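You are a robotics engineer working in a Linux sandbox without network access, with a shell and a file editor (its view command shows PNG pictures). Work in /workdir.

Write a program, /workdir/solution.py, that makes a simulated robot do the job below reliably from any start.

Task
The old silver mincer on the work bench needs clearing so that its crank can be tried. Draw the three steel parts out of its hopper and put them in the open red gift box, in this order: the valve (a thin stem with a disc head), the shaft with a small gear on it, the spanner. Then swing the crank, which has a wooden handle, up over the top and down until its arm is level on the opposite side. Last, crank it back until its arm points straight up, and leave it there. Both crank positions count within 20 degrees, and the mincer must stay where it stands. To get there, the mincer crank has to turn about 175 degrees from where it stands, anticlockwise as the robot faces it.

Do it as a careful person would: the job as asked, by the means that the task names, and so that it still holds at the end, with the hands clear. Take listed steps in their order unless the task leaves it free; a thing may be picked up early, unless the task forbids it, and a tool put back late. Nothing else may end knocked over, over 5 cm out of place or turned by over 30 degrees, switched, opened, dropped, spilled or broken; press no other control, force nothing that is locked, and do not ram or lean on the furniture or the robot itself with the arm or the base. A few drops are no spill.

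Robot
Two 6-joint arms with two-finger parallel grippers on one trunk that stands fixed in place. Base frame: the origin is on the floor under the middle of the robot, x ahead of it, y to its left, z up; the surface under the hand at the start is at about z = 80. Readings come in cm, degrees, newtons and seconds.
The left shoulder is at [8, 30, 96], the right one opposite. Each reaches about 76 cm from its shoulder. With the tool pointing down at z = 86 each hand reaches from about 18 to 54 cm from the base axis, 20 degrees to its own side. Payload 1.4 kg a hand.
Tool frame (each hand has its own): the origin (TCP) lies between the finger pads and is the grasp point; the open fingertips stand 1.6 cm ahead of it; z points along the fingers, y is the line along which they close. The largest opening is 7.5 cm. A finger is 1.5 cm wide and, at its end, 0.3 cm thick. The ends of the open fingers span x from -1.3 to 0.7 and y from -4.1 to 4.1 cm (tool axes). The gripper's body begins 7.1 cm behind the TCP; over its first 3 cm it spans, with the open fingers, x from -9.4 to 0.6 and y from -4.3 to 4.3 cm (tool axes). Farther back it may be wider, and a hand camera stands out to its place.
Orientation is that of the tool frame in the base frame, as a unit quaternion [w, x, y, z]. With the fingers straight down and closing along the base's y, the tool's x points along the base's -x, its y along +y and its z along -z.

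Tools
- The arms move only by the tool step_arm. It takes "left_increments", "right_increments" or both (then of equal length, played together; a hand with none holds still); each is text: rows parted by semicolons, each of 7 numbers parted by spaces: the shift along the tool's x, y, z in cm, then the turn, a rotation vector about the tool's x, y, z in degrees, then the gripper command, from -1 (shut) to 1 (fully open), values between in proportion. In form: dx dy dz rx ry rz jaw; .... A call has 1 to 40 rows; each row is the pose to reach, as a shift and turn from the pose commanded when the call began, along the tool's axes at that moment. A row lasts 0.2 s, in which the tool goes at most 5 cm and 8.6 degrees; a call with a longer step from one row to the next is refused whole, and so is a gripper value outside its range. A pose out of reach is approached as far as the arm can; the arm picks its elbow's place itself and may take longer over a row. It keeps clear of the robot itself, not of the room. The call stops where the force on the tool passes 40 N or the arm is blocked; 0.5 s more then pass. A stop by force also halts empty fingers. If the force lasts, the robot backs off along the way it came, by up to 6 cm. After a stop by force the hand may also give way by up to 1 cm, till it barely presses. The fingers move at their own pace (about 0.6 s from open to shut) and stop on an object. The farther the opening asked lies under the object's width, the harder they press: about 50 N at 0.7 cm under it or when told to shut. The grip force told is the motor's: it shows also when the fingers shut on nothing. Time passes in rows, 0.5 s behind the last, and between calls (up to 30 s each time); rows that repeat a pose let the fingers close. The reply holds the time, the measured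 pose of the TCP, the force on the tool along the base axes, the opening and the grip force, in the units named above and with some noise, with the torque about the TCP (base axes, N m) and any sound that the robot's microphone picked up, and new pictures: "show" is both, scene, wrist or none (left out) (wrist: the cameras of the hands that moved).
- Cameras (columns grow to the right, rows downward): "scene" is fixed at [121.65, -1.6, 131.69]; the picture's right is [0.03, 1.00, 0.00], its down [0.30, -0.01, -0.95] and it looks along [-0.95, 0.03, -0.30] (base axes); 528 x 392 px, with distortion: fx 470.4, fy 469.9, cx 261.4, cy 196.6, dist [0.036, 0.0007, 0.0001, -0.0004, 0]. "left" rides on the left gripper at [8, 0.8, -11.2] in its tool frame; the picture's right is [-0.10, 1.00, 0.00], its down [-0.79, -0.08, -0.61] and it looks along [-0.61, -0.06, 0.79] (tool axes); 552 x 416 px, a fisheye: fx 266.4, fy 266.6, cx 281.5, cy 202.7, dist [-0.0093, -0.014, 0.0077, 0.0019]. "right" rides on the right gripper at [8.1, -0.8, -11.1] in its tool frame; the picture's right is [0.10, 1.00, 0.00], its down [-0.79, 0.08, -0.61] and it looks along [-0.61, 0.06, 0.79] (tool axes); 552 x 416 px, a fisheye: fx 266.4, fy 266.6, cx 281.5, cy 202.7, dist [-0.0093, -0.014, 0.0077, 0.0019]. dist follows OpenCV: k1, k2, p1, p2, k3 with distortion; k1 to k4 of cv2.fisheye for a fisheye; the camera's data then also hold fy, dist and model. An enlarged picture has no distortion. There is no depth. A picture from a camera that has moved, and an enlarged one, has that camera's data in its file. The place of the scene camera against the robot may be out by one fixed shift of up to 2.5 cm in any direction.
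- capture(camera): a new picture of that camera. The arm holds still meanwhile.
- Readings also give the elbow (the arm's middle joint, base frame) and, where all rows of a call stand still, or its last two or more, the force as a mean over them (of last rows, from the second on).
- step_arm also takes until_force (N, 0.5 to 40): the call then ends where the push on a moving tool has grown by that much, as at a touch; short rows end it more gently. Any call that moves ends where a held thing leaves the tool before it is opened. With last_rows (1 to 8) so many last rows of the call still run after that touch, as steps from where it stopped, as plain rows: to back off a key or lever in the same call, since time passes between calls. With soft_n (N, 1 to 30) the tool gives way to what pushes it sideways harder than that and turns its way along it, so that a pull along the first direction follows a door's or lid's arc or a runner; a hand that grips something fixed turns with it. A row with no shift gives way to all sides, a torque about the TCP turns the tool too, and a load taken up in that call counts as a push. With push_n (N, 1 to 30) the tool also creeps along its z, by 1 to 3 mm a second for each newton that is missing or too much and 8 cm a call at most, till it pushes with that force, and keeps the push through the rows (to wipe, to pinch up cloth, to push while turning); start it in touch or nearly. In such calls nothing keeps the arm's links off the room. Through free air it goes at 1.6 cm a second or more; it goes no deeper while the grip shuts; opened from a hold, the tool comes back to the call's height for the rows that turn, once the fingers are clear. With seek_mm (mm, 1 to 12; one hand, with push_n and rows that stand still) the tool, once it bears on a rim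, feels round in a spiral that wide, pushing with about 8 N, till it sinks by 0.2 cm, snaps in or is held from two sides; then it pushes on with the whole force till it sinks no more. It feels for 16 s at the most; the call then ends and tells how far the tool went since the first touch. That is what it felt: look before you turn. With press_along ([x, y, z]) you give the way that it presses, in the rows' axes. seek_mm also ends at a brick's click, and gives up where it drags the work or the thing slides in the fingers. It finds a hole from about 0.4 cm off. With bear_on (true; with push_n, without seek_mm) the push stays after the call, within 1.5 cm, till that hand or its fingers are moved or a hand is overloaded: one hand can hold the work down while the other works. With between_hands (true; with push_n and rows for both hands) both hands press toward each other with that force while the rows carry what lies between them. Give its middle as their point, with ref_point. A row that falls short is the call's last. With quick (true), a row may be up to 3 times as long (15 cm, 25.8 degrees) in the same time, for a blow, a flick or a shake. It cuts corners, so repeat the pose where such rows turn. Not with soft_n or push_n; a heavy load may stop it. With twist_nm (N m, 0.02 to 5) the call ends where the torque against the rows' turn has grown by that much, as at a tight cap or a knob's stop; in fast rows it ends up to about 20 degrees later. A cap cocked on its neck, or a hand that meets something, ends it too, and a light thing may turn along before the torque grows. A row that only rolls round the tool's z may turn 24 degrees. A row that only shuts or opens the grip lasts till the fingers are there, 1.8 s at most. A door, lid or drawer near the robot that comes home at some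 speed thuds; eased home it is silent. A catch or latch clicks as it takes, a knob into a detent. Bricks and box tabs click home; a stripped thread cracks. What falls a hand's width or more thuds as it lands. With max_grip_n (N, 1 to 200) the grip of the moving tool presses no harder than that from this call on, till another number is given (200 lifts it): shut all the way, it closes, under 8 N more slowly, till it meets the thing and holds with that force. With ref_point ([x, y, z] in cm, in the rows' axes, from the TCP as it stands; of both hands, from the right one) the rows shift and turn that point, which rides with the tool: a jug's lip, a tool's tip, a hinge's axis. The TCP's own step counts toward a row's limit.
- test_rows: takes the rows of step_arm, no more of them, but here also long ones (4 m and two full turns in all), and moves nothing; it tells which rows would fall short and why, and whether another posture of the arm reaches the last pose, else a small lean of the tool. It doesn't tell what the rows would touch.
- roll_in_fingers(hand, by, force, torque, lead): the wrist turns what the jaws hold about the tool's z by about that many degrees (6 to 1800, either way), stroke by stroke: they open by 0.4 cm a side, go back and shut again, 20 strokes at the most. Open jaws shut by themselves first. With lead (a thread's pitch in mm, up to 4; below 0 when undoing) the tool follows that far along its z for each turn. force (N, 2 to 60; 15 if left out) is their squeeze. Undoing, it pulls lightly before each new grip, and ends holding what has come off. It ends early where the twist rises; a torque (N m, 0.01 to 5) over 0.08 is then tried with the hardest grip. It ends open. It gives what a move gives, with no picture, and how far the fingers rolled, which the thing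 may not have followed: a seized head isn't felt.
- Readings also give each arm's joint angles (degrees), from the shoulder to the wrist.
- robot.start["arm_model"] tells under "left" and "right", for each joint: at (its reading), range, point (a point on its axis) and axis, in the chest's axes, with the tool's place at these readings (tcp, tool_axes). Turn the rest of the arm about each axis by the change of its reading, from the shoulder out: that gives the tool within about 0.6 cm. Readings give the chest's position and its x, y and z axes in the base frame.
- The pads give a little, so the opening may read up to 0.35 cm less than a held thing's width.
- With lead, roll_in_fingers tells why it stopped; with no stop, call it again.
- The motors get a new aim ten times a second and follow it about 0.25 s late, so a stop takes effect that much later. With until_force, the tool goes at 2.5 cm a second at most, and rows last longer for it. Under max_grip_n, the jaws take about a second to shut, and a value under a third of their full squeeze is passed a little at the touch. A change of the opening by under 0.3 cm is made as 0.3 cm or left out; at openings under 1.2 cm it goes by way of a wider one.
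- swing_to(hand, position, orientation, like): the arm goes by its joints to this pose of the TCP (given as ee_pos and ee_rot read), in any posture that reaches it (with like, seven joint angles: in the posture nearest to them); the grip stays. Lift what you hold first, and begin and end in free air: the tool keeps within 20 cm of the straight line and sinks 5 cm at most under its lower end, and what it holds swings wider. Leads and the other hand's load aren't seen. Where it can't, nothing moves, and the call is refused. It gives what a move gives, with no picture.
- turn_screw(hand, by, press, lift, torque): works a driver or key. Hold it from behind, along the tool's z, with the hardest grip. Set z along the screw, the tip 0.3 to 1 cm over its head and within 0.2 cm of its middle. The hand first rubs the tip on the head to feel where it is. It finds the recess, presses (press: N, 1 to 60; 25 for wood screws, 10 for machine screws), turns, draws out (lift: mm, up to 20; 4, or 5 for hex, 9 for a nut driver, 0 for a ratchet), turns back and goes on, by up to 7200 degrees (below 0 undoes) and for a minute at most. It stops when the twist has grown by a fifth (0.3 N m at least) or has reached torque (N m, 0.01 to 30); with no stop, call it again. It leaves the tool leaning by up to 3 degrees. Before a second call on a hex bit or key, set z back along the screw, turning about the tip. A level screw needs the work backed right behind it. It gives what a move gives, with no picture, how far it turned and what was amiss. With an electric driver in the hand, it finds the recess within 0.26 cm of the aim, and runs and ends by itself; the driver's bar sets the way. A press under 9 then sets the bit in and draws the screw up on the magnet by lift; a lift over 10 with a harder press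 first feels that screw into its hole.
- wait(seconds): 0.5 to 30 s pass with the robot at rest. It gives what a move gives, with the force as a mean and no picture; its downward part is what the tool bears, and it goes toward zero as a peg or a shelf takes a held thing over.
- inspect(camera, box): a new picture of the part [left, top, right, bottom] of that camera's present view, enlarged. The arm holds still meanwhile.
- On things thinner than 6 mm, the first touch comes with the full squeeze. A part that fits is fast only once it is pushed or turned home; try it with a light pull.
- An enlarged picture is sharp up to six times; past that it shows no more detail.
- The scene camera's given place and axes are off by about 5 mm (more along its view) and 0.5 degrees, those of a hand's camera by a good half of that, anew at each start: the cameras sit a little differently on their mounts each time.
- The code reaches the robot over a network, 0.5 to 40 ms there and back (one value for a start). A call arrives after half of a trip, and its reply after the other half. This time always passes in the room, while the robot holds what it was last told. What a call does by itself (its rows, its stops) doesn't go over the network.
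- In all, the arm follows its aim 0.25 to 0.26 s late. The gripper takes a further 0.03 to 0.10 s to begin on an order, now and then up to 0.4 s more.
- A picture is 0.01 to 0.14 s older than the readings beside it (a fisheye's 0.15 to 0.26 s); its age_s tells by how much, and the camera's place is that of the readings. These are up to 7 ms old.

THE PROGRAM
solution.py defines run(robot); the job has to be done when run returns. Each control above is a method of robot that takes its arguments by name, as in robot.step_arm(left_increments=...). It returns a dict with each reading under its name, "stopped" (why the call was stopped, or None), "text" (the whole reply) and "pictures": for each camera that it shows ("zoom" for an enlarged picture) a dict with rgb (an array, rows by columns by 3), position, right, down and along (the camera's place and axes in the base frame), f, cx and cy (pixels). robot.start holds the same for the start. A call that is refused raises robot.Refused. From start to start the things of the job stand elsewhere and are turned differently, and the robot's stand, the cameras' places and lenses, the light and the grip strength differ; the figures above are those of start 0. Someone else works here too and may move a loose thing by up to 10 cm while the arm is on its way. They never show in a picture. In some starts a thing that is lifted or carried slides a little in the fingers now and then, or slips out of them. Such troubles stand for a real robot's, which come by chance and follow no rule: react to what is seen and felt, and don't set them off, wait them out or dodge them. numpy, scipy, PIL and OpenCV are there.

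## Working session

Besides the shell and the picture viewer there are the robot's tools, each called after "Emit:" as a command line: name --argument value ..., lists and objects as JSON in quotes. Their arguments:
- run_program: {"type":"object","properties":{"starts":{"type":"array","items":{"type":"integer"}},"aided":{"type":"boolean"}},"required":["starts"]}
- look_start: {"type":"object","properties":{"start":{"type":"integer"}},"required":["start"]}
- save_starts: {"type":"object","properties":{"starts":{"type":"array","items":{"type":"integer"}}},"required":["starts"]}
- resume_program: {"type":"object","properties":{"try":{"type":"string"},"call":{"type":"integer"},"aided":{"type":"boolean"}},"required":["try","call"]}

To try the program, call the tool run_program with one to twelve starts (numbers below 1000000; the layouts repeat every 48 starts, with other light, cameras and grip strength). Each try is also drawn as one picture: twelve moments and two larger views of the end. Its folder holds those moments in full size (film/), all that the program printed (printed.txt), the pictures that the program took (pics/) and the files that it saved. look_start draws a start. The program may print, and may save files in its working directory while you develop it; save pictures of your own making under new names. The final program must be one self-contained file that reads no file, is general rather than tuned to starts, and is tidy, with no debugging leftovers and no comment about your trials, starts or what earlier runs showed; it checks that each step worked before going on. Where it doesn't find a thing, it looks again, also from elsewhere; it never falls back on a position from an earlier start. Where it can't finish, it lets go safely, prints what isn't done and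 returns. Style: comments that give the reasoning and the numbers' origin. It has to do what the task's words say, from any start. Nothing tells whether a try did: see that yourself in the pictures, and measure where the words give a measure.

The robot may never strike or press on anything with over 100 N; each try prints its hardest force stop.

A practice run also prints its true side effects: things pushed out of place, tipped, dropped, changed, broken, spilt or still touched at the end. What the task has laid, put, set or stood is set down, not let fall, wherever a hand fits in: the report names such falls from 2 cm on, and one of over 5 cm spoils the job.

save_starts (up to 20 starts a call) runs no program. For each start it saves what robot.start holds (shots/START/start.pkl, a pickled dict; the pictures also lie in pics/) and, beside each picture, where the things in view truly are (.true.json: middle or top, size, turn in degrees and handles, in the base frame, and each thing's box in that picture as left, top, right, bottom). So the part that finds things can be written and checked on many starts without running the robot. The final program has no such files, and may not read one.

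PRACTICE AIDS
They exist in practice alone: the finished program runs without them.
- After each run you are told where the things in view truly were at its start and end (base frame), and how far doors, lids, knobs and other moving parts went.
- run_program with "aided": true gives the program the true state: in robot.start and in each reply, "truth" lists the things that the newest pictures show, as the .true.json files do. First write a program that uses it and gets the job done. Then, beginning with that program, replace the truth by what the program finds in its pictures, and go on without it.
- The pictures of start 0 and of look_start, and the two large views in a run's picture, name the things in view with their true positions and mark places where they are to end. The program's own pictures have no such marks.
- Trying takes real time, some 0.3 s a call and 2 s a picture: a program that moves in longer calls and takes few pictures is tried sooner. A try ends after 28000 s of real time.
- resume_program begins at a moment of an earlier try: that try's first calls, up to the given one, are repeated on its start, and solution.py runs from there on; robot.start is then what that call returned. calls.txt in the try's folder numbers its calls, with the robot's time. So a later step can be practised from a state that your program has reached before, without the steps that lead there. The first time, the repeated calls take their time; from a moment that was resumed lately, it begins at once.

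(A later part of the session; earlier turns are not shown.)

```bash
cd /workdir; cat src/e_plan.py
```

```text
# ------------------------------------------------------------------ planning

LEFT_AXES = np.array([[0, 0, 1], [0, 1, 0], [-1, 0, 0]], float)  # fingers along a part's x, camera toward its tail
LEAD = 26  # tilted by so much, the hand's lopsided body stands squarely over its fingers and fits into the box


def left_hold(part, dip=0):
    """The left tool's pose in the part's frame. Fingers that dip by some degrees take the part lower down,
    and yet pass as high over the spanner's jaw, which stands 1.6 cm before the valve."""
    return pose([0, 0, part.head_at - 1.6 * np.radians(dip)], LEFT_AXES @ rot(Y, dip))


def right_hold(at, lead):
    """The right tool's pose in a part's frame: a quarter turn round it from the left's, clear of that hand,
    and with the part's head lead degrees ahead."""
    return pose([0, 0, at], rot(Z, 90) @ LEFT_AXES @ rot(Y, -lead))


def corner_gap(a, b):
    """Signed distance from the quarter plane where a and b are both below zero."""
    return np.hypot(np.maximum(a, 0), np.maximum(b, 0)) + np.minimum(np.maximum(a, b), 0)


def rod_gap(points, a, b, radius):
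    """Distance of points from a round rod that goes from a to b."""
    along = ((points - a) @ (b - a) / ((b - a) @ (b - a))).clip(0, 1)
    return norm(points - a - along[..., None] * (b - a), axis=-1) - radius


def mincer_rods(mincer, angle):
    """The mincer, roughly, as rods: handle, arm, barrel, and hopper with its parts and feet."""
    end = apply(crank_turn(angle), [0, -CRANK_RADIUS, 0])
    rods = [(end + (HANDLE_TIP + 0.8) * X, end - X, 1.2), (end - X, 0 * X, 1.1), (2 * X, 11 * X, 3.5),
            ([6, 0, -8], [7, 0, 9], 5.5)]
    return [(apply(mincer, a), apply(mincer, b), radius) for a, b, radius in rods]


def tool_poses(settings):
    """Poses from rows of x, y, z, heading, tilt, and a lean about the level line of that heading."""
    T = np.tile(np.eye(4), (len(settings), 1, 1))
    T[:, :3, :3] = Rotation.from_euler("ZXY", settings[:, [3, 5, 4]] * [1, 1, -1], degrees=True).as_matrix()
    T[:, :3, :3] = T[:, :3, :3] @ pointing(0, 0)
    T[:, :3, 3] = settings[:, :3]
    return T


def climb(merit, start, scatter, rounds, draws=120):
    """Random search: each round draws settings like the best fifth of the last. Gives the best and its merit."""
    rng = np.random.default_rng(0)
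    best, covariance = start, np.diag(np.square(scatter))
    for _ in range(rounds):
        tries = np.vstack([best, rng.multivariate_normal(best, covariance, draws)])
        merits = merit(tries)
        steps = tries[np.argsort(-merits)[:draws // 5]] - best
        best, covariance = best + steps[0], 0.4 * covariance + 0.6 * steps.T @ steps / len(steps)
    return best, merits.max()


class Laying:
    """The search for a way to lay a part, held at a given pose in the tool, on the box's floor.

    A part is only 1.3 cm shorter than the box is wide, the crank may stand over the box, and a far box can
    only be reached with the hand tilted toward its near wall. So the poses with the most room are searched,
    as settings for tool_poses in the box's frame."""

    def __init__(self, arm, part, held, opening, box, laid, rods):
        self.arm, self.part, self.held, self.box = arm, part, held, box
        inner = np.vstack([apply(held, part.shape.wire(1.0)), Shape(finger_pieces(opening) + PALM).wire(1.0)])
        outer = Shape(CAMERA).wire(1.0)  # the camera stays outside the box, the rest inside its walls
        self.points = np.float32(np.vstack([inner, outer]))
        self.outward = np.float32(np.r_[-np.ones(len(inner)), np.ones(len(outer))])
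        rods = [(np.float32(apply(inv(box), a)), np.float32(apply(inv(box), b)), radius) for a, b, radius in rods]
        self.rods = [rod for rod in rods if rod_gap(10 * Z, *rod) < 25]
        self.laid = [apply(T, [-5 * Z, 5 * Z]) for T in laid]
        self.bearing = bearing(apply(inv(box), arm.base), 0 * Z)

    def survey(self, settings):
        """The room to all sides and to the end of the arm's reach, and the height of the lowest point.
        That reach counts in full, as a nearly straight arm follows its aim poorly."""
        T = tool_poses(settings)
        moved = self.points @ np.float32(T[:, :3, :3].transpose(0, 2, 1)) + np.float32(T[:, None, :3, 3])
        beyond = np.abs(moved[..., :2]).max(-1) - BOX_HALF + BOX_WALL / 2
        gaps = [corner_gap(self.outward * beyond - BOX_WALL / 2, moved[..., 2] - BOX_HEIGHT).min(1)]
        gaps += [rod_gap(moved, *rod).min(1) - 0.2 for rod in self.rods]  # the crank's place is less sure
        return np.min(gaps + [self.arm.slack(self.box @ T)], axis=0), moved[..., 2].min(1)

    def lowered(self, settings):
        """The settings with z counted from where the hand or the part comes within 0.2 cm of the floor."""
        lowest = (tool_poses(settings)[:, 2, :3] @ self.points.T).min(1)
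        return np.c_[settings[:, :2], BOX_FLOOR + 0.2 - lowest + np.abs(settings[:, 2]), settings[:, 3:]]

    def merit(self, settings):
        """Room beyond 1 cm is worth little. Next come a fall of under 2 cm, and fingertips that don't come down
        on the parts laid before."""
        settings = self.lowered(settings)
        room = self.survey(settings)[0]
        fall = (tool_poses(settings) @ self.held)[:, 2, 3] - BOX_FLOOR - self.part.rests_at
        twist = np.abs(settings[:, 3] - self.bearing) + np.abs(settings[:, 5])
        merit = np.minimum(room, 1 + 0.1 * (room - 1)) - 0.002 * twist
        merit -= 0.05 * fall + 0.1 * np.maximum(fall - 1.5, 0) + 3 * np.maximum(fall - 4, 0)
        return merit + sum(0.1 * np.minimum(rod_gap(settings[:, :3], a, b, 0) - 2.5, 0) for a, b in self.laid)

    def way_up(self, end):
        """The way out of the box and past the crank, 1.5 cm a step, and the least room on it.
        A dozen ways are followed at once, since the roomiest at first may end under the handle."""
        rng = np.random.default_rng(0)
        scatter = np.array([0.45, 0.45, 0, 3, 3, 3])
        ways, least, costs = end[None, None], self.survey(end[None])[0], np.zeros(1)
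        while self.survey(ways[0, -1:])[1][0] < BOX_HEIGHT + 5.5:  # the handle ends 4 cm over the rim
            parents = np.arange(240) % len(ways)
            changes = rng.standard_normal((240, 6)).clip(-2, 2) * np.linspace(0, 1.5, 240)[:, None] * (scatter > 0)
            steps = changes * scatter + [0, 0, 1.5, 0, 0, 0]
            halfway, room = (self.survey(ways[parents, -1] + share * steps)[0] for share in (0.5, 1))
            least = np.min([least[parents], halfway, room], axis=0)
            costs = costs[parents] + 0.015 * (changes ** 2).sum(1) - 0.2 * np.minimum(room, 2)
            kept = np.argsort(costs - 3 * np.minimum(least, 1))[:12]
            ways = np.concatenate([ways[parents], (ways[parents, -1] + steps)[:, None]], 1)[kept]
            least, costs = least[kept], costs[kept]
        return ways[0], least[0]

    def best(self):
        """Settings from the box's floor up to over it, and their merit; None where there is no way."""
        ends = []
        for heading in self.bearing + np.arange(-75, 76, 25):
            start = np.r_[-(pointing(heading, LEAD) @ self.held[:3, 3])[:2], 0, heading, LEAD, 0]
            ends.append(climb(self.merit, start, [1.5, 1.5, 0.5, 10, 8, 12], 14))
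        found, worth = None, -np.inf
        for settings, merit in sorted(ends, key=lambda end: -end[1]):
            end = self.lowered(settings[None])
            room = self.survey(end)[0][0]
            if room > 0.3 and merit > worth + 0.05:
                way, least = self.way_up(end[0])
                merit -= min(room, 1) - min(least, 1)
                if least > 0.3 and merit > worth:
                    found, worth = way, merit
        return found, worth


def room_for(arm, poses, points, obstacles):
    """The least room that some points of the tool, and the forearm, have at these poses; below zero where
    they don't fit or the arm doesn't reach."""
    poses = np.array(poses)
    places = np.array([joint_places(arm.base, joints) for joints in solve_joints(arm.base, poses)[0]])
    links = np.vstack([np.linspace(places[:, k], places[:, k + 1], 8).reshape(-1, 3) for k in (0, 1)])
    moved = points @ poses[:, :3, :3].transpose(0, 2, 1) + poses[:, None, :3, 3]
    behind_fingers = moved[:, points[:, 2] < -5]  # only the fingers and the part may touch the bench
    return min(obstacles.distance(moved).min(), obstacles.distance(links).min() - 3.5,  # the links' half thickness
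               behind_fingers[..., 2].min() - BENCH, 2 * arm.slack(poses).min())


def low_way(start, end):
    """The straight way between two tool poses on the bench, 1 cm over it."""
    return [shifted(T, Z) for T in (start, *line(start, end, 2))]


def roomiest(arm, poses, merits, points, obstacles, start=None):
    """Of many tool poses, the one whose merit and room add up to most; None where none has room. The room counts
    on the way back, and on the low way from a start if one is given."""
    best, worth = None, -np.inf
    reached = np.flatnonzero((arm.slack(poses) > 0.2) & np.isfinite(merits))
    for i in reached[np.argsort(-merits[reached])]:
        room = room_for(arm, [poses[i]], points, obstacles) if merits[i] + 1 > worth else 0  # it counts up to 1 cm
        if room > 0.2:
            way = arm.way_back(poses[i]) + ([] if start is None else low_way(start, poses[i])[1:])
            room = min(room, room_for(arm, way, points, obstacles), 1)
            if room > 0.2 and merits[i] + room > worth:
                best, worth = poses[i], merits[i] + room
    return best


def hand_points(width, more):
    """Points on the hand, with the fingers both at a thing's width and so many cm wider."""
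    fingers = Shape(finger_pieces(width) + finger_pieces(width + more))
    return np.vstack([fingers.wire(0.8), Shape(PALM + CAMERA).wire(1.5)])


def laden_points(arm, part, held):
    """Points on a hand and on the part that it holds, with the fingers also as they are to let go of it."""
    return np.vstack([apply(held, part.shape.wire(1.0)), hand_points(arm.width, 1.2)])


def hopper_grasp(arms, part, T, obstacles):
    """The first arm that can take a part by its head where it leans in the hopper at T, and its tool's pose."""
    turns = np.array(list(product(range(0, 360, 15), range(-75, 76, 15))))
    poses = np.array([T @ pose(R=rot(Z, spin)) @ left_hold(part) @ pose(R=rot(Y, lead)) for spin, lead in turns])
    askew = np.abs((turns[:, 0] + 45) % 90 - 45) * (part is SPANNER)  # the fingers would twist it by so much
    for arm in arms:
        grasp = roomiest(arm, poses, -0.01 * (np.abs(turns[:, 1]) + askew), hand_points(part.head_width, 2.5),
                         obstacles)
        if grasp is not None:
            return arm, grasp
    raise Trouble("the %s leans where no hand can take it" % part.name)


def way_out(arm, part, T, obstacles):
    """The direction, between its axis and straight up, in which a part that leans in the hopper is best lifted."""
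    def room(way):
        steps = np.arange(2, 12)[:, None] * way
        moved = apply(T, part.shape.wire(1.0)) + steps[:, None]
        return min(obstacles.distance(moved).min(), arm.slack(shifted(arm.pose, 5 * way)), 0.5) + 0.2 * way[2]

    return max((unit(T[:3, 2] + up * Z) for up in (0, 0.4, 1, 2, 6)), key=room)


def bench_pose(arm, T, width, more, obstacles):
    """A tool pose that takes a part of some width at T on the bench, with the fingers so much more open; or None.

    The fingertips come down to the bench. The hand is best tilted along the part as it has to be in the box;
    it may lean sideways only as far as the higher finger still reaches below the part's middle."""
    middle, heading = T[:3, 3], bearing(0 * Z, T[:3, 2])
    settings = np.array([[*middle, heading + turn, tilt, lean] for turn, tilt, lean
                         in product((0, 180), range(-16, 45, 6), range(-32, 33, 4))])
    poses = tool_poses(settings)
    opened, shut = (np.array([finger_pieces(opening, FINGER[:2])[k] @ poses[:, 2, :3].T for k in (0, 1)]).min(1)
                    for opening in (width + more, width))  # each finger's lowest point
    rise = BENCH - middle[2] - opened.min(0)
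    poses[:, :3, 3] += poses[:, :3, 2] * (rise / poses[:, 2, 2])[:, None]
    below = -(shut.max(0) + rise)
    merits = 2 * np.minimum(below, 0.4) - 0.015 * np.abs(settings[:, 4] - LEAD) - 0.01 * np.abs(settings[:, 5])
    return roomiest(arm, poses, np.where(below > 0, merits, -np.inf), hand_points(width, more), obstacles)


def bench_grasp(arms, part, T, obstacles):
    """The plainest way to take a part that lies on the bench at T: the arm, its tool's pose and opening, and the
    part's pose in the shut fingers. Under the crank or beside the box, a hand may only get at an end of the part,
    or come at it askew, so that the closing fingers turn it."""
    for skew, arm, at in product((0, 20, -20, 40, -40), arms, (part.waist_at, -4.5, 4.5)):
        spot = pose(apply(T, at * Z), rot(Z, skew) @ T[:3, :3])
        turned, width = spot @ pose(-at * Z), part.lying_width(at)
        more = 2 + 3 * np.tan(np.radians(abs(skew)))  # a pad reaches 1.5 cm along the part from the grasp point
        if not skew or obstacles.distance(apply(turned, part.shape.wire(1.0))).min() > 0:
            grasp = bench_pose(arm, spot, width, more, obstacles)
            if grasp is not None:
                return arm, grasp, width + more, inv(grasp) @ turned, (skew, arm, at) == (0, arms[0], part.waist_at)
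    raise Trouble("the %s lies where no hand can take it" % part.name)


def bench_place(arm, part, held, mincer, taker, obstacles, start=None):
    """A tool pose that lays a held part on the free bench before the mincer, in the taker's reach; or None.
    The part's ends stay on the bench, whose edge is 18 cm before the pivot, and best away from the handle."""
    spots = apply(mincer, list(product((-12, -9), range(-32, 21, 4), [0])))
    settings = np.array([[x, y, BENCH, bearing(taker.base, (x, y)) + turn, tilt, 0] for (x, y, _), turn, tilt
                         in product(spots, (30, 0, -30, -60), range(-16, 45, 6))])
    poses, points = tool_poses(settings), laden_points(arm, part, held)
    poses[:, 2, 3] += 0.1 - (poses[:, 2, :3] @ points.T).min(1)
    poses[:, :2, 3] -= (poses[:, :3, :3] @ held[:3, 3])[:, :2]
    fall = (poses @ held)[:, 2, 3] - BENCH - part.rests_at
    aside = np.abs(settings[:, 1] - mincer[1, 3] + CRANK_RADIUS)
    settings[:, 2], settings[:, 4] = BENCH + 1.5, LEAD
    merits = 0.5 * np.minimum(taker.slack(tool_poses(settings)), 2) - fall + 0.05 * np.minimum(aside, 9)
    return roomiest(arm, poses, merits, points, obstacles, start)
```

```bash
cd /workdir; cat src/f_scene.py
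```

```text
# ------------------------------------------------------------------- looking

# In the mincer's frame: where the hands look at it from, 6 cm or more before the handle's sweep.
LEFT_POST = pose([-16, 12, 14], pointing(-30, 52))
RIGHT_POST = pose([-16, -14, 16], pointing(30, 52))


def redness(view):
    """The pixels of the gift box's paper; the bench's orange wood has more green than that."""
    red, rest = view.rgb[..., 0].astype(float), view.rgb[..., 1:].max(2).astype(float)
    return (red - rest > 0.55 * red) & (red > 45)


def box_agreement(view, red, boxes, screens):
    """For each pose of the box, the pixels of its outer walls that are red, less those that aren't and less the
    red ones in its opening, which tells it from shut red things; and the red share of its walls."""
    across, up = np.meshgrid(np.linspace(-5.6, 5.6, 7), np.linspace(1, 8.7, 5))
    wall = np.stack([BOX_HALF + 0 * up, across, up], -1).reshape(-1, 3)
    opening = np.stack([across, 1.4 * (up - 4.85), BOX_HEIGHT + 0 * up], -1).reshape(-1, 3)
    turns = [rot(Z, turn) for turn in (0, 90, 180, 270)]
    points = np.vstack([wall @ R.T for R in turns] + [opening])
    normals = np.repeat([R @ X for R in turns] + [Z], len(wall), axis=0)
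    is_wall = normals[:, 2] == 0
    points = points @ boxes[:, :3, :3].transpose(0, 2, 1) + boxes[:, None, :3, 3]
    sight = view.eye - points
    area = np.maximum(((normals @ boxes[:, :3, :3].transpose(0, 2, 1)) * sight).sum(2), 0) / norm(sight, axis=2) ** 3
    pixels = view.project(points)
    area *= view.read(view.open_pixels(screens), pixels)
    seen_red = area * view.read(red, pixels)
    good, whole = seen_red[:, is_wall].sum(1), area[:, is_wall].sum(1)
    return good - 0.7 * (whole - good) - seen_red[:, ~is_wall].sum(1), good / (whole + 1e-9)


def loose_poses(middles, axes, away):
    """A part's poses from its middles and axes, with its x about along away."""
    sides = unit(np.cross(axes, away))
    T = np.tile(np.eye(4), (len(middles), 1, 1))
    T[:, :3] = np.stack([np.cross(sides, axes), sides, axes, middles], -1)
    return T


def lying_poses(part, half, rng):
    """Random poses of a part that lies on a level square, half cm to each side of the origin."""
    count, slope = 400 * half ** 2, np.radians(part.slope)
    middles = np.c_[rng.uniform(-half, half, (count, 2)), np.full(count, part.rests_at)]
    axes = np.cos(slope) * unit(rng.normal(size=(count, 3)) * [1, 1, 0]) + np.sin(slope) * Z
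    return loose_poses(middles, axes, -Z)


def leaning_poses(part, eye, rng, count=60000):
    """Random poses, in the mincer's frame, of a part that has fallen back into the hopper: its tail beside or
    on the sockets, its shank through the mouth and in half of them against the rim."""
    angles, shares = rng.uniform(0, 2 * np.pi, (2, count)), np.sqrt(rng.uniform(0, 1, (2, count)))
    tails = in_oval(THROAT, angles[0], 0.3, shares[0]) + rng.uniform(-0.7, 3, (count, 1)) * Z
    axes = unit(in_oval(MOUTH, angles[1], 0.6, np.minimum(1.4 * shares[1], 1)) - tails)
    roll = rng.normal(size=(count, 3)) * (part is SPANNER)  # the other parts look alike from all sides
    return loose_poses(tails - part.shape.corners[:, 2].min() * axes, axes, unit(tails - eye) + 0.7 * roll)


class Scene:
    """Where the things are believed to be, and the ways to look for them."""

    def __init__(self, robot):
        self.belief, self.rng = Belief(), np.random.default_rng(0)
        self.left, self.right = (Arm(robot, side, self.belief) for side in ("left", "right"))
        self.belief.reset("crank", CRANK_AT_REST, 1)
        self.seats = {part: part.seat for part in PARTS}  # the parts in the hopper, in the mincer's frame
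        self.laid = {}  # the parts in the box, in its frame
        self.part = self.anchor = self.nominal = None
        self.ends_seen = []  # the directions in which the right camera has seen the tracked part's nearer end

    def mincer(self):
        return self.belief.standing("mincer")

    def box(self):
        return self.belief.standing("box")

    def angle(self):
        return self.belief["crank"][0]

    def crank(self):
        return self.mincer() @ crank_turn(self.angle())

    def track(self, part, anchor, nominal, shift, turn):
        """Follows a part from now on, at the pose nominal in the frame that the function anchor gives.
        It may be shifted and turned from there by so much along and about that frame's axes."""
        self.part, self.anchor, self.nominal, self.ends_seen = part, anchor, nominal, []
        self.belief.reset("part", 0, [*shift, *turn])

    def track_loose(self, part, T, shift=(1, 1, 0.1), turn=(1, 1, 5)):
        self.track(part, lambda: pose(T[:3, 3]), pose(R=T[:3, :3]), shift, turn)

    def part_pose(self):
        shift, turn = np.split(self.belief["part"], 2)
        return self.anchor() @ pose(shift, rot(turn, norm(turn))) @ self.nominal

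    def mincer_pieces(self, crank=True, without=None):
        """The mincer with the parts that are in it, in its own frame."""
        parts = [piece for part, seat in self.seats.items() if part is not without for piece in placed(seat, part.bare)]
        return BODY + parts + (placed(crank_turn(self.angle()), CRANK) if crank else [])

    def mincer_screen(self, **choice):
        return Shape(self.mincer_pieces(**choice) + FOOT), self.mincer()

    def obstacles(self, without=None):
        mincer = self.mincer_pieces(without=without) + FOOT
        return Shape(placed(self.mincer(), mincer) + [apply(self.box(), BOX.corners)])

    # The mincer and its crank

    def see_mincer(self, arm, view, crank=False, **options):
        """Without the crank as a rule, which may have turned. The body mirrors the bench, so its outline is faint."""
        return arm.sight(view, Shape(self.mincer_pieces(crank)), self.mincer, HOPPER_TOP, good=0.2, **options)

    def check_mincer(self):
        """Tells whether the mincer is about where it was."""
        arm = self.left
        arm.move(self.mincer() @ LEFT_POST)
        self.belief.loosen("mincer", [0.5, 0.5, 0, 2])
        view = arm.look(apply(self.mincer(), np.vstack(self.mincer_pieces(crank=False))), 4)
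        return self.see_mincer(arm, view, draws=8000)

    def find_mincer(self):
        """Searches all of the bench that both arms reach, from one place after another."""
        arm, shape = self.left, Shape(self.mincer_pieces())
        for position, heading in (([40, 17, 110], -20), ([40, 4, 112], -12), ([41, 28, 110], -35)):
            arm.move(pose(position, pointing(heading, 43)))
            view = arm.look()
            guess = pose([60, 5, BENCH + PIVOT_HEIGHT])  # only the middle of the search, which goes some 25 cm around
            centre = apply(guess, HOPPER_TOP)
            doubt = spread([7, 7, 0.3], [0.1, 0.1, 4], centre) + spread(0.7, 3, centre, arm.pose[:3, 3])
            match = fit(view, shape, guess, centre, doubt, [arm.screen()], draws=40000, finalists=16)
            if match.quality > 0.2:
                self.belief.stand("mincer", match.pose, BENCH + PIVOT_HEIGHT, 3, 4)
                if self.see_mincer(arm, view, crank=True, draws=12000) and self.check_mincer():
                    # The hands rest over the bench from now on; its edge is some 18 cm before the crank's pivot.
                    self.left.rest[0, 3] = self.right.rest[0, 3] = self.mincer()[0, 3] - 14
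                    return
        raise Trouble("the mincer isn't found")

    def see_crank(self, arm, view):
        return arm.sight(view, Shape(CRANK), self.crank, CRANK_MIDDLE, [self.mincer_screen(crank=False)], good=0.25)

    def find_crank(self, arm):
        """Only friction holds the crank, and a jolt lets it sink. So it is looked for near its last angle,
        and failing that at all angles that the bench leaves it."""
        view, shape, screens = arm.look(), Shape(CRANK), [arm.screen(), self.mincer_screen(crank=False)]

        def score(angle):
            T = self.mincer() @ crank_turn(angle)
            centre = apply(T, CRANK_MIDDLE)
            doubt = spread(0.4, 1, centre) + spread(0, [4, 0, 0], centre, T[:3, 3], T[:3, :3])
            return fit(view, shape, T, centre, doubt, screens, draws=600, finalists=2).score

        last = self.angle()
        for angles in (last + np.arange(-24, 25, 8), np.arange(-30, 211, 8)):
            self.belief.reset("crank", max(angles, key=score), 5)
            if self.see_crank(arm, view):
                return
        self.belief.reset("crank", last, 5)
        raise Trouble("the crank isn't found")

    # The gift box

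    def see_box(self, view):
        return self.right.sight(view, BOX, self.box, 6 * Z, [self.mincer_screen()], good=0.4)

    def check_box(self):
        """Someone may have moved the box. Tells whether it is about where it was."""
        arm = self.right
        self.belief.loosen("box", [1.2, 1.2, 0, 5])
        view = arm.look()
        if not self.see_box(view):
            return False
        if norm(apply(self.crank(), [-5, -CRANK_RADIUS, 0]) - apply(self.box(), BOX_HEIGHT * Z)) < 16:
            self.belief.loosen("crank", 1)  # the hand has to pass close by the handle
            self.see_crank(arm, view)
        return True

    def search_box(self):
        """Tries the box at all places near something red that is in the right arm's reach."""
        arm = self.right
        view = arm.look()
        red = redness(view)
        spots = view.on_level(np.argwhere(red)[:, ::-1], BENCH + BOX_HEIGHT / 2)
        spots = spots[norm(spots - arm.base, axis=1) < 85, :2]
        spots, counts = np.unique((spots / 3).round() * 3, axis=0, return_counts=True)
        grid = np.array([spot for spot in product(np.arange(20, 90, 1.5), np.arange(-80, 30, 1.5))
                         if (norm(spots[counts > 10] - spot, axis=1) < 8).any()])
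        if not len(grid):
            return False
        boxes = np.array([pose([x, y, BENCH], R) for R in [rot(Z, turn) for turn in range(0, 90, 10)] for x, y in grid])
        agreement, share = box_agreement(view, red, boxes, [arm.screen(), self.mincer_screen()])
        self.belief.stand("box", boxes[agreement.argmax()], BENCH, 2, 6)
        return share[agreement.argmax()] > 0.55 and self.see_box(view)

    def find_box(self):
        for position, heading in (([40, -30, 108], 0), ([42, -16, 110], -10), ([40, -42, 108], 15)):
            self.right.move(pose(position, pointing(heading, 34)))
            if self.search_box():
                return
        raise Trouble("the gift box isn't found")

    # The part that is tracked

    def see_seated(self, arm):
        """Looks at the hopper and then at the part in it. A part that is missed there has to be searched for."""
        part = self.part
        around = [apply(each.seat, np.vstack(each.bare)) for each in PARTS] + [HOPPER_TOP + [[0, 5, -3], [0, -5, -3]]]
        view = arm.look(apply(self.mincer(), np.vstack(around + [apply(self.seats[part], part.head_at * Z)])))
        if not self.see_mincer(arm, view):
            raise Trouble("the mincer isn't where it was")
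        if not arm.sight(view, Shape(part.bare), self.part_pose, part.head_at * Z,
                         [self.mincer_screen(without=part)], draws=1000, finalists=4):
            del self.seats[part]
            raise Trouble("the %s isn't where it was in the hopper" % part.name)

    def close_up(self, arm):
        return arm.look(apply(self.part_pose(), self.part.shape.corners), 2.5)

    def see_loose(self, arm, **options):
        screens = [self.mincer_screen(), (BOX, self.box())]
        return arm.sight(self.close_up(arm), self.part.shape, self.part_pose, 0 * Z, screens, **options)

    def see_held(self, arm, other):
        """Looks at the part between the hands. The other hand's fingertips show where that hand truly is."""
        view = arm.look(np.vstack([apply(self.part_pose(), self.part.shape.corners), other.pose[:3, 3]]), 2.5)
        if other.laden:  # the long edges of the fingers alone could be matched anywhere along them
            whole = fingertips(other.width, placed(inv(other.pose) @ self.part_pose(), self.part.shape.pieces))
            arm.sight(view, whole, lambda: other.pose, 0 * Z, faults=(0.3, 1.5))
        arm.sight(view, fingertips(other.width), lambda: other.pose, 0 * Z, [(self.part.shape, self.part_pose())])
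        return arm.sight(view, self.part.shape, self.part_pose, 0 * Z, [other.screen()])

    def seems_slid(self):
        """Whether the right camera sees the nearer end of the part in its hand away from its place. It sees the
        part nearly end on, which is too little to measure it by. So the left camera has to settle each alarm,
        and the same sight raises no second one."""
        arm, view, T = self.right, self.close_up(self.right), self.part_pose()
        doubt = spread([0.6, 0.1, 0.3], [1.5, 8, 1.5], arm.pose[:3, 3], axes=arm.pose[:3, :3])
        match = fit(view, self.part.shape, T, arm.pose[:3, 3], doubt, [arm.screen()])
        due, seen = (unit(min(apply(inv(view.pose) @ each, [5 * Z, -5 * Z]), key=norm)) for each in (T, match.pose))
        off = min(norm(seen - end) for end in [due, *self.ends_seen])
        self.ends_seen.append(seen)
        return off > 0.055  # 0.5 cm at the end's distance of 9 cm

    # A part that has fallen

    def over_box(self):
        return np.abs((inv(self.box()) @ self.part_pose())[:2, 3]).max() < BOX_HALF

    def search_part(self, arm, part, poses, shift, turn):
        """Looks for a part at many poses, from which it may be shifted and turned by so much, and checks the best
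        fit, either way round, in a picture of its own. The part is tracked there if it is found."""
        def best_fit(view, guesses, **options):
            return max((fit(view, part.shape, T, T[:3, 3], spread(shift, turn, T[:3, 3]), screens, **options)
                        for T in guesses), key=Match.distinctness)

        screens = [arm.screen(), self.mincer_screen(), (BOX, self.box())]
        view = arm.look(poses[::20, :3, 3], 5)
        T = best_fit(view, likeliest(view, part.shape, poses, screens), draws=600, finalists=3).pose
        best = best_fit(arm.look(apply(T, part.shape.corners), 2.5), [T, pose(T[:3, 3], rot(Z, 180) @ T[:3, :3])])
        if best.distinctness() < 0.16:  # parts reach 0.2 to 0.35, clutter 0.1
            return False
        self.track_loose(part, best.pose, shift, turn)
        if self.over_box():
            self.laid[part] = inv(self.box()) @ best.pose
        return True

    def search_level(self, arm, part, frame, half):
        """Looks for a part that lies within a square, half cm to each side of a frame's origin."""
        return self.search_part(arm, part, frame @ lying_poses(part, half, self.rng), (0.8, 0.8, 0.1), (1.5, 1.5, 5))

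    def search_floor(self, part):
        """Looks for a part in the box, from where the right hand stands over it."""
        return self.search_level(self.right, part, shifted(self.box(), (BOX_FLOOR + 0.3) * Z), 5)

    def search_box_for(self, part):
        arm, middle = self.right, apply(self.box(), 18 * Z)  # the hand passes 3 cm over the crank there
        for tilt in range(15, 50, 5):
            over = pose(middle, pointing(bearing(arm.base, middle), tilt))
            if arm.slack(over) > 0.3:
                arm.follow(arm.way_back(over)[::-1] + [over])
                found = self.search_floor(part)
                arm.withdraw()
                return found
        return False

    def search_bench(self, arm, spot, part):
        """Looks at the bench about a spot, as steeply as the arm can from above the parts in the hopper.
        Each tilt has the distance that puts the spot 20 degrees off the camera's axis, clear of the fingers."""
        heading = bearing(arm.base, spot)
        for tilt, distance in ((10, 10), (20, 16), (30, 24), (38, 33)):
            above = pose(spot + 28 * Z - distance * rot(Z, heading) @ X, pointing(heading, tilt))
            if arm.slack(above) > 0.3:
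                arm.move(above)
                found = self.search_level(arm, part, pose(spot), 12)
                arm.move(arm.rest)
                return found
        return False

    def search_hopper(self, part):
        """Looks for a part that stands in the hopper at any lean, its tail among the sockets. One view can't
        tell that lean, so both hands look. The part gets a new seat."""
        left, right = self.left, self.right
        left.move(self.mincer() @ LEFT_POST)
        poses = self.mincer() @ leaning_poses(part, apply(LEFT_POST, left.lens.eye), self.rng)
        found = self.search_part(left, part, poses, (1, 1, 1), (8, 8, 8)) and self.see_loose(left)
        if found:
            right.move(self.mincer() @ RIGHT_POST)
            found = self.see_loose(right)
            right.move(right.rest)
        left.move(left.rest)
        if found:
            self.seats[part] = inv(self.mincer()) @ self.part_pose()
        return found

    def find_part(self, part):
        """Searches the hopper, the box and the bench for a part, beginning near where it was last known to be."""
        last, over_box = self.part_pose()[:3, 3], self.over_box()
        places = [(norm(apply(self.mincer(), HOPPER_TOP)[:2] - last[:2]), self.search_hopper),
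                  (0 if over_box else 30, self.search_box_for)]
        for x, y in product(self.mincer()[0, 3] + np.array([-12, 6]), range(-48, 43, 18)):
            spot = np.array([x, y, BENCH])
            for rank, arm in enumerate(sorted((self.left, self.right), key=lambda arm: norm(spot - arm.base))):
                places.append((norm(spot[:2] - last[:2]) + 10 * rank, partial(self.search_bench, arm, spot)))
        if any(search(part) for _, search in sorted(places, key=lambda place: place[0])):
            return
        if not over_box:
            raise Trouble("the %s isn't found" % part.name)
        # It fell over the opening and lies nowhere else, so the near wall or the other parts hide it.
        self.laid[part] = inv(self.box()) @ self.part_pose()
```

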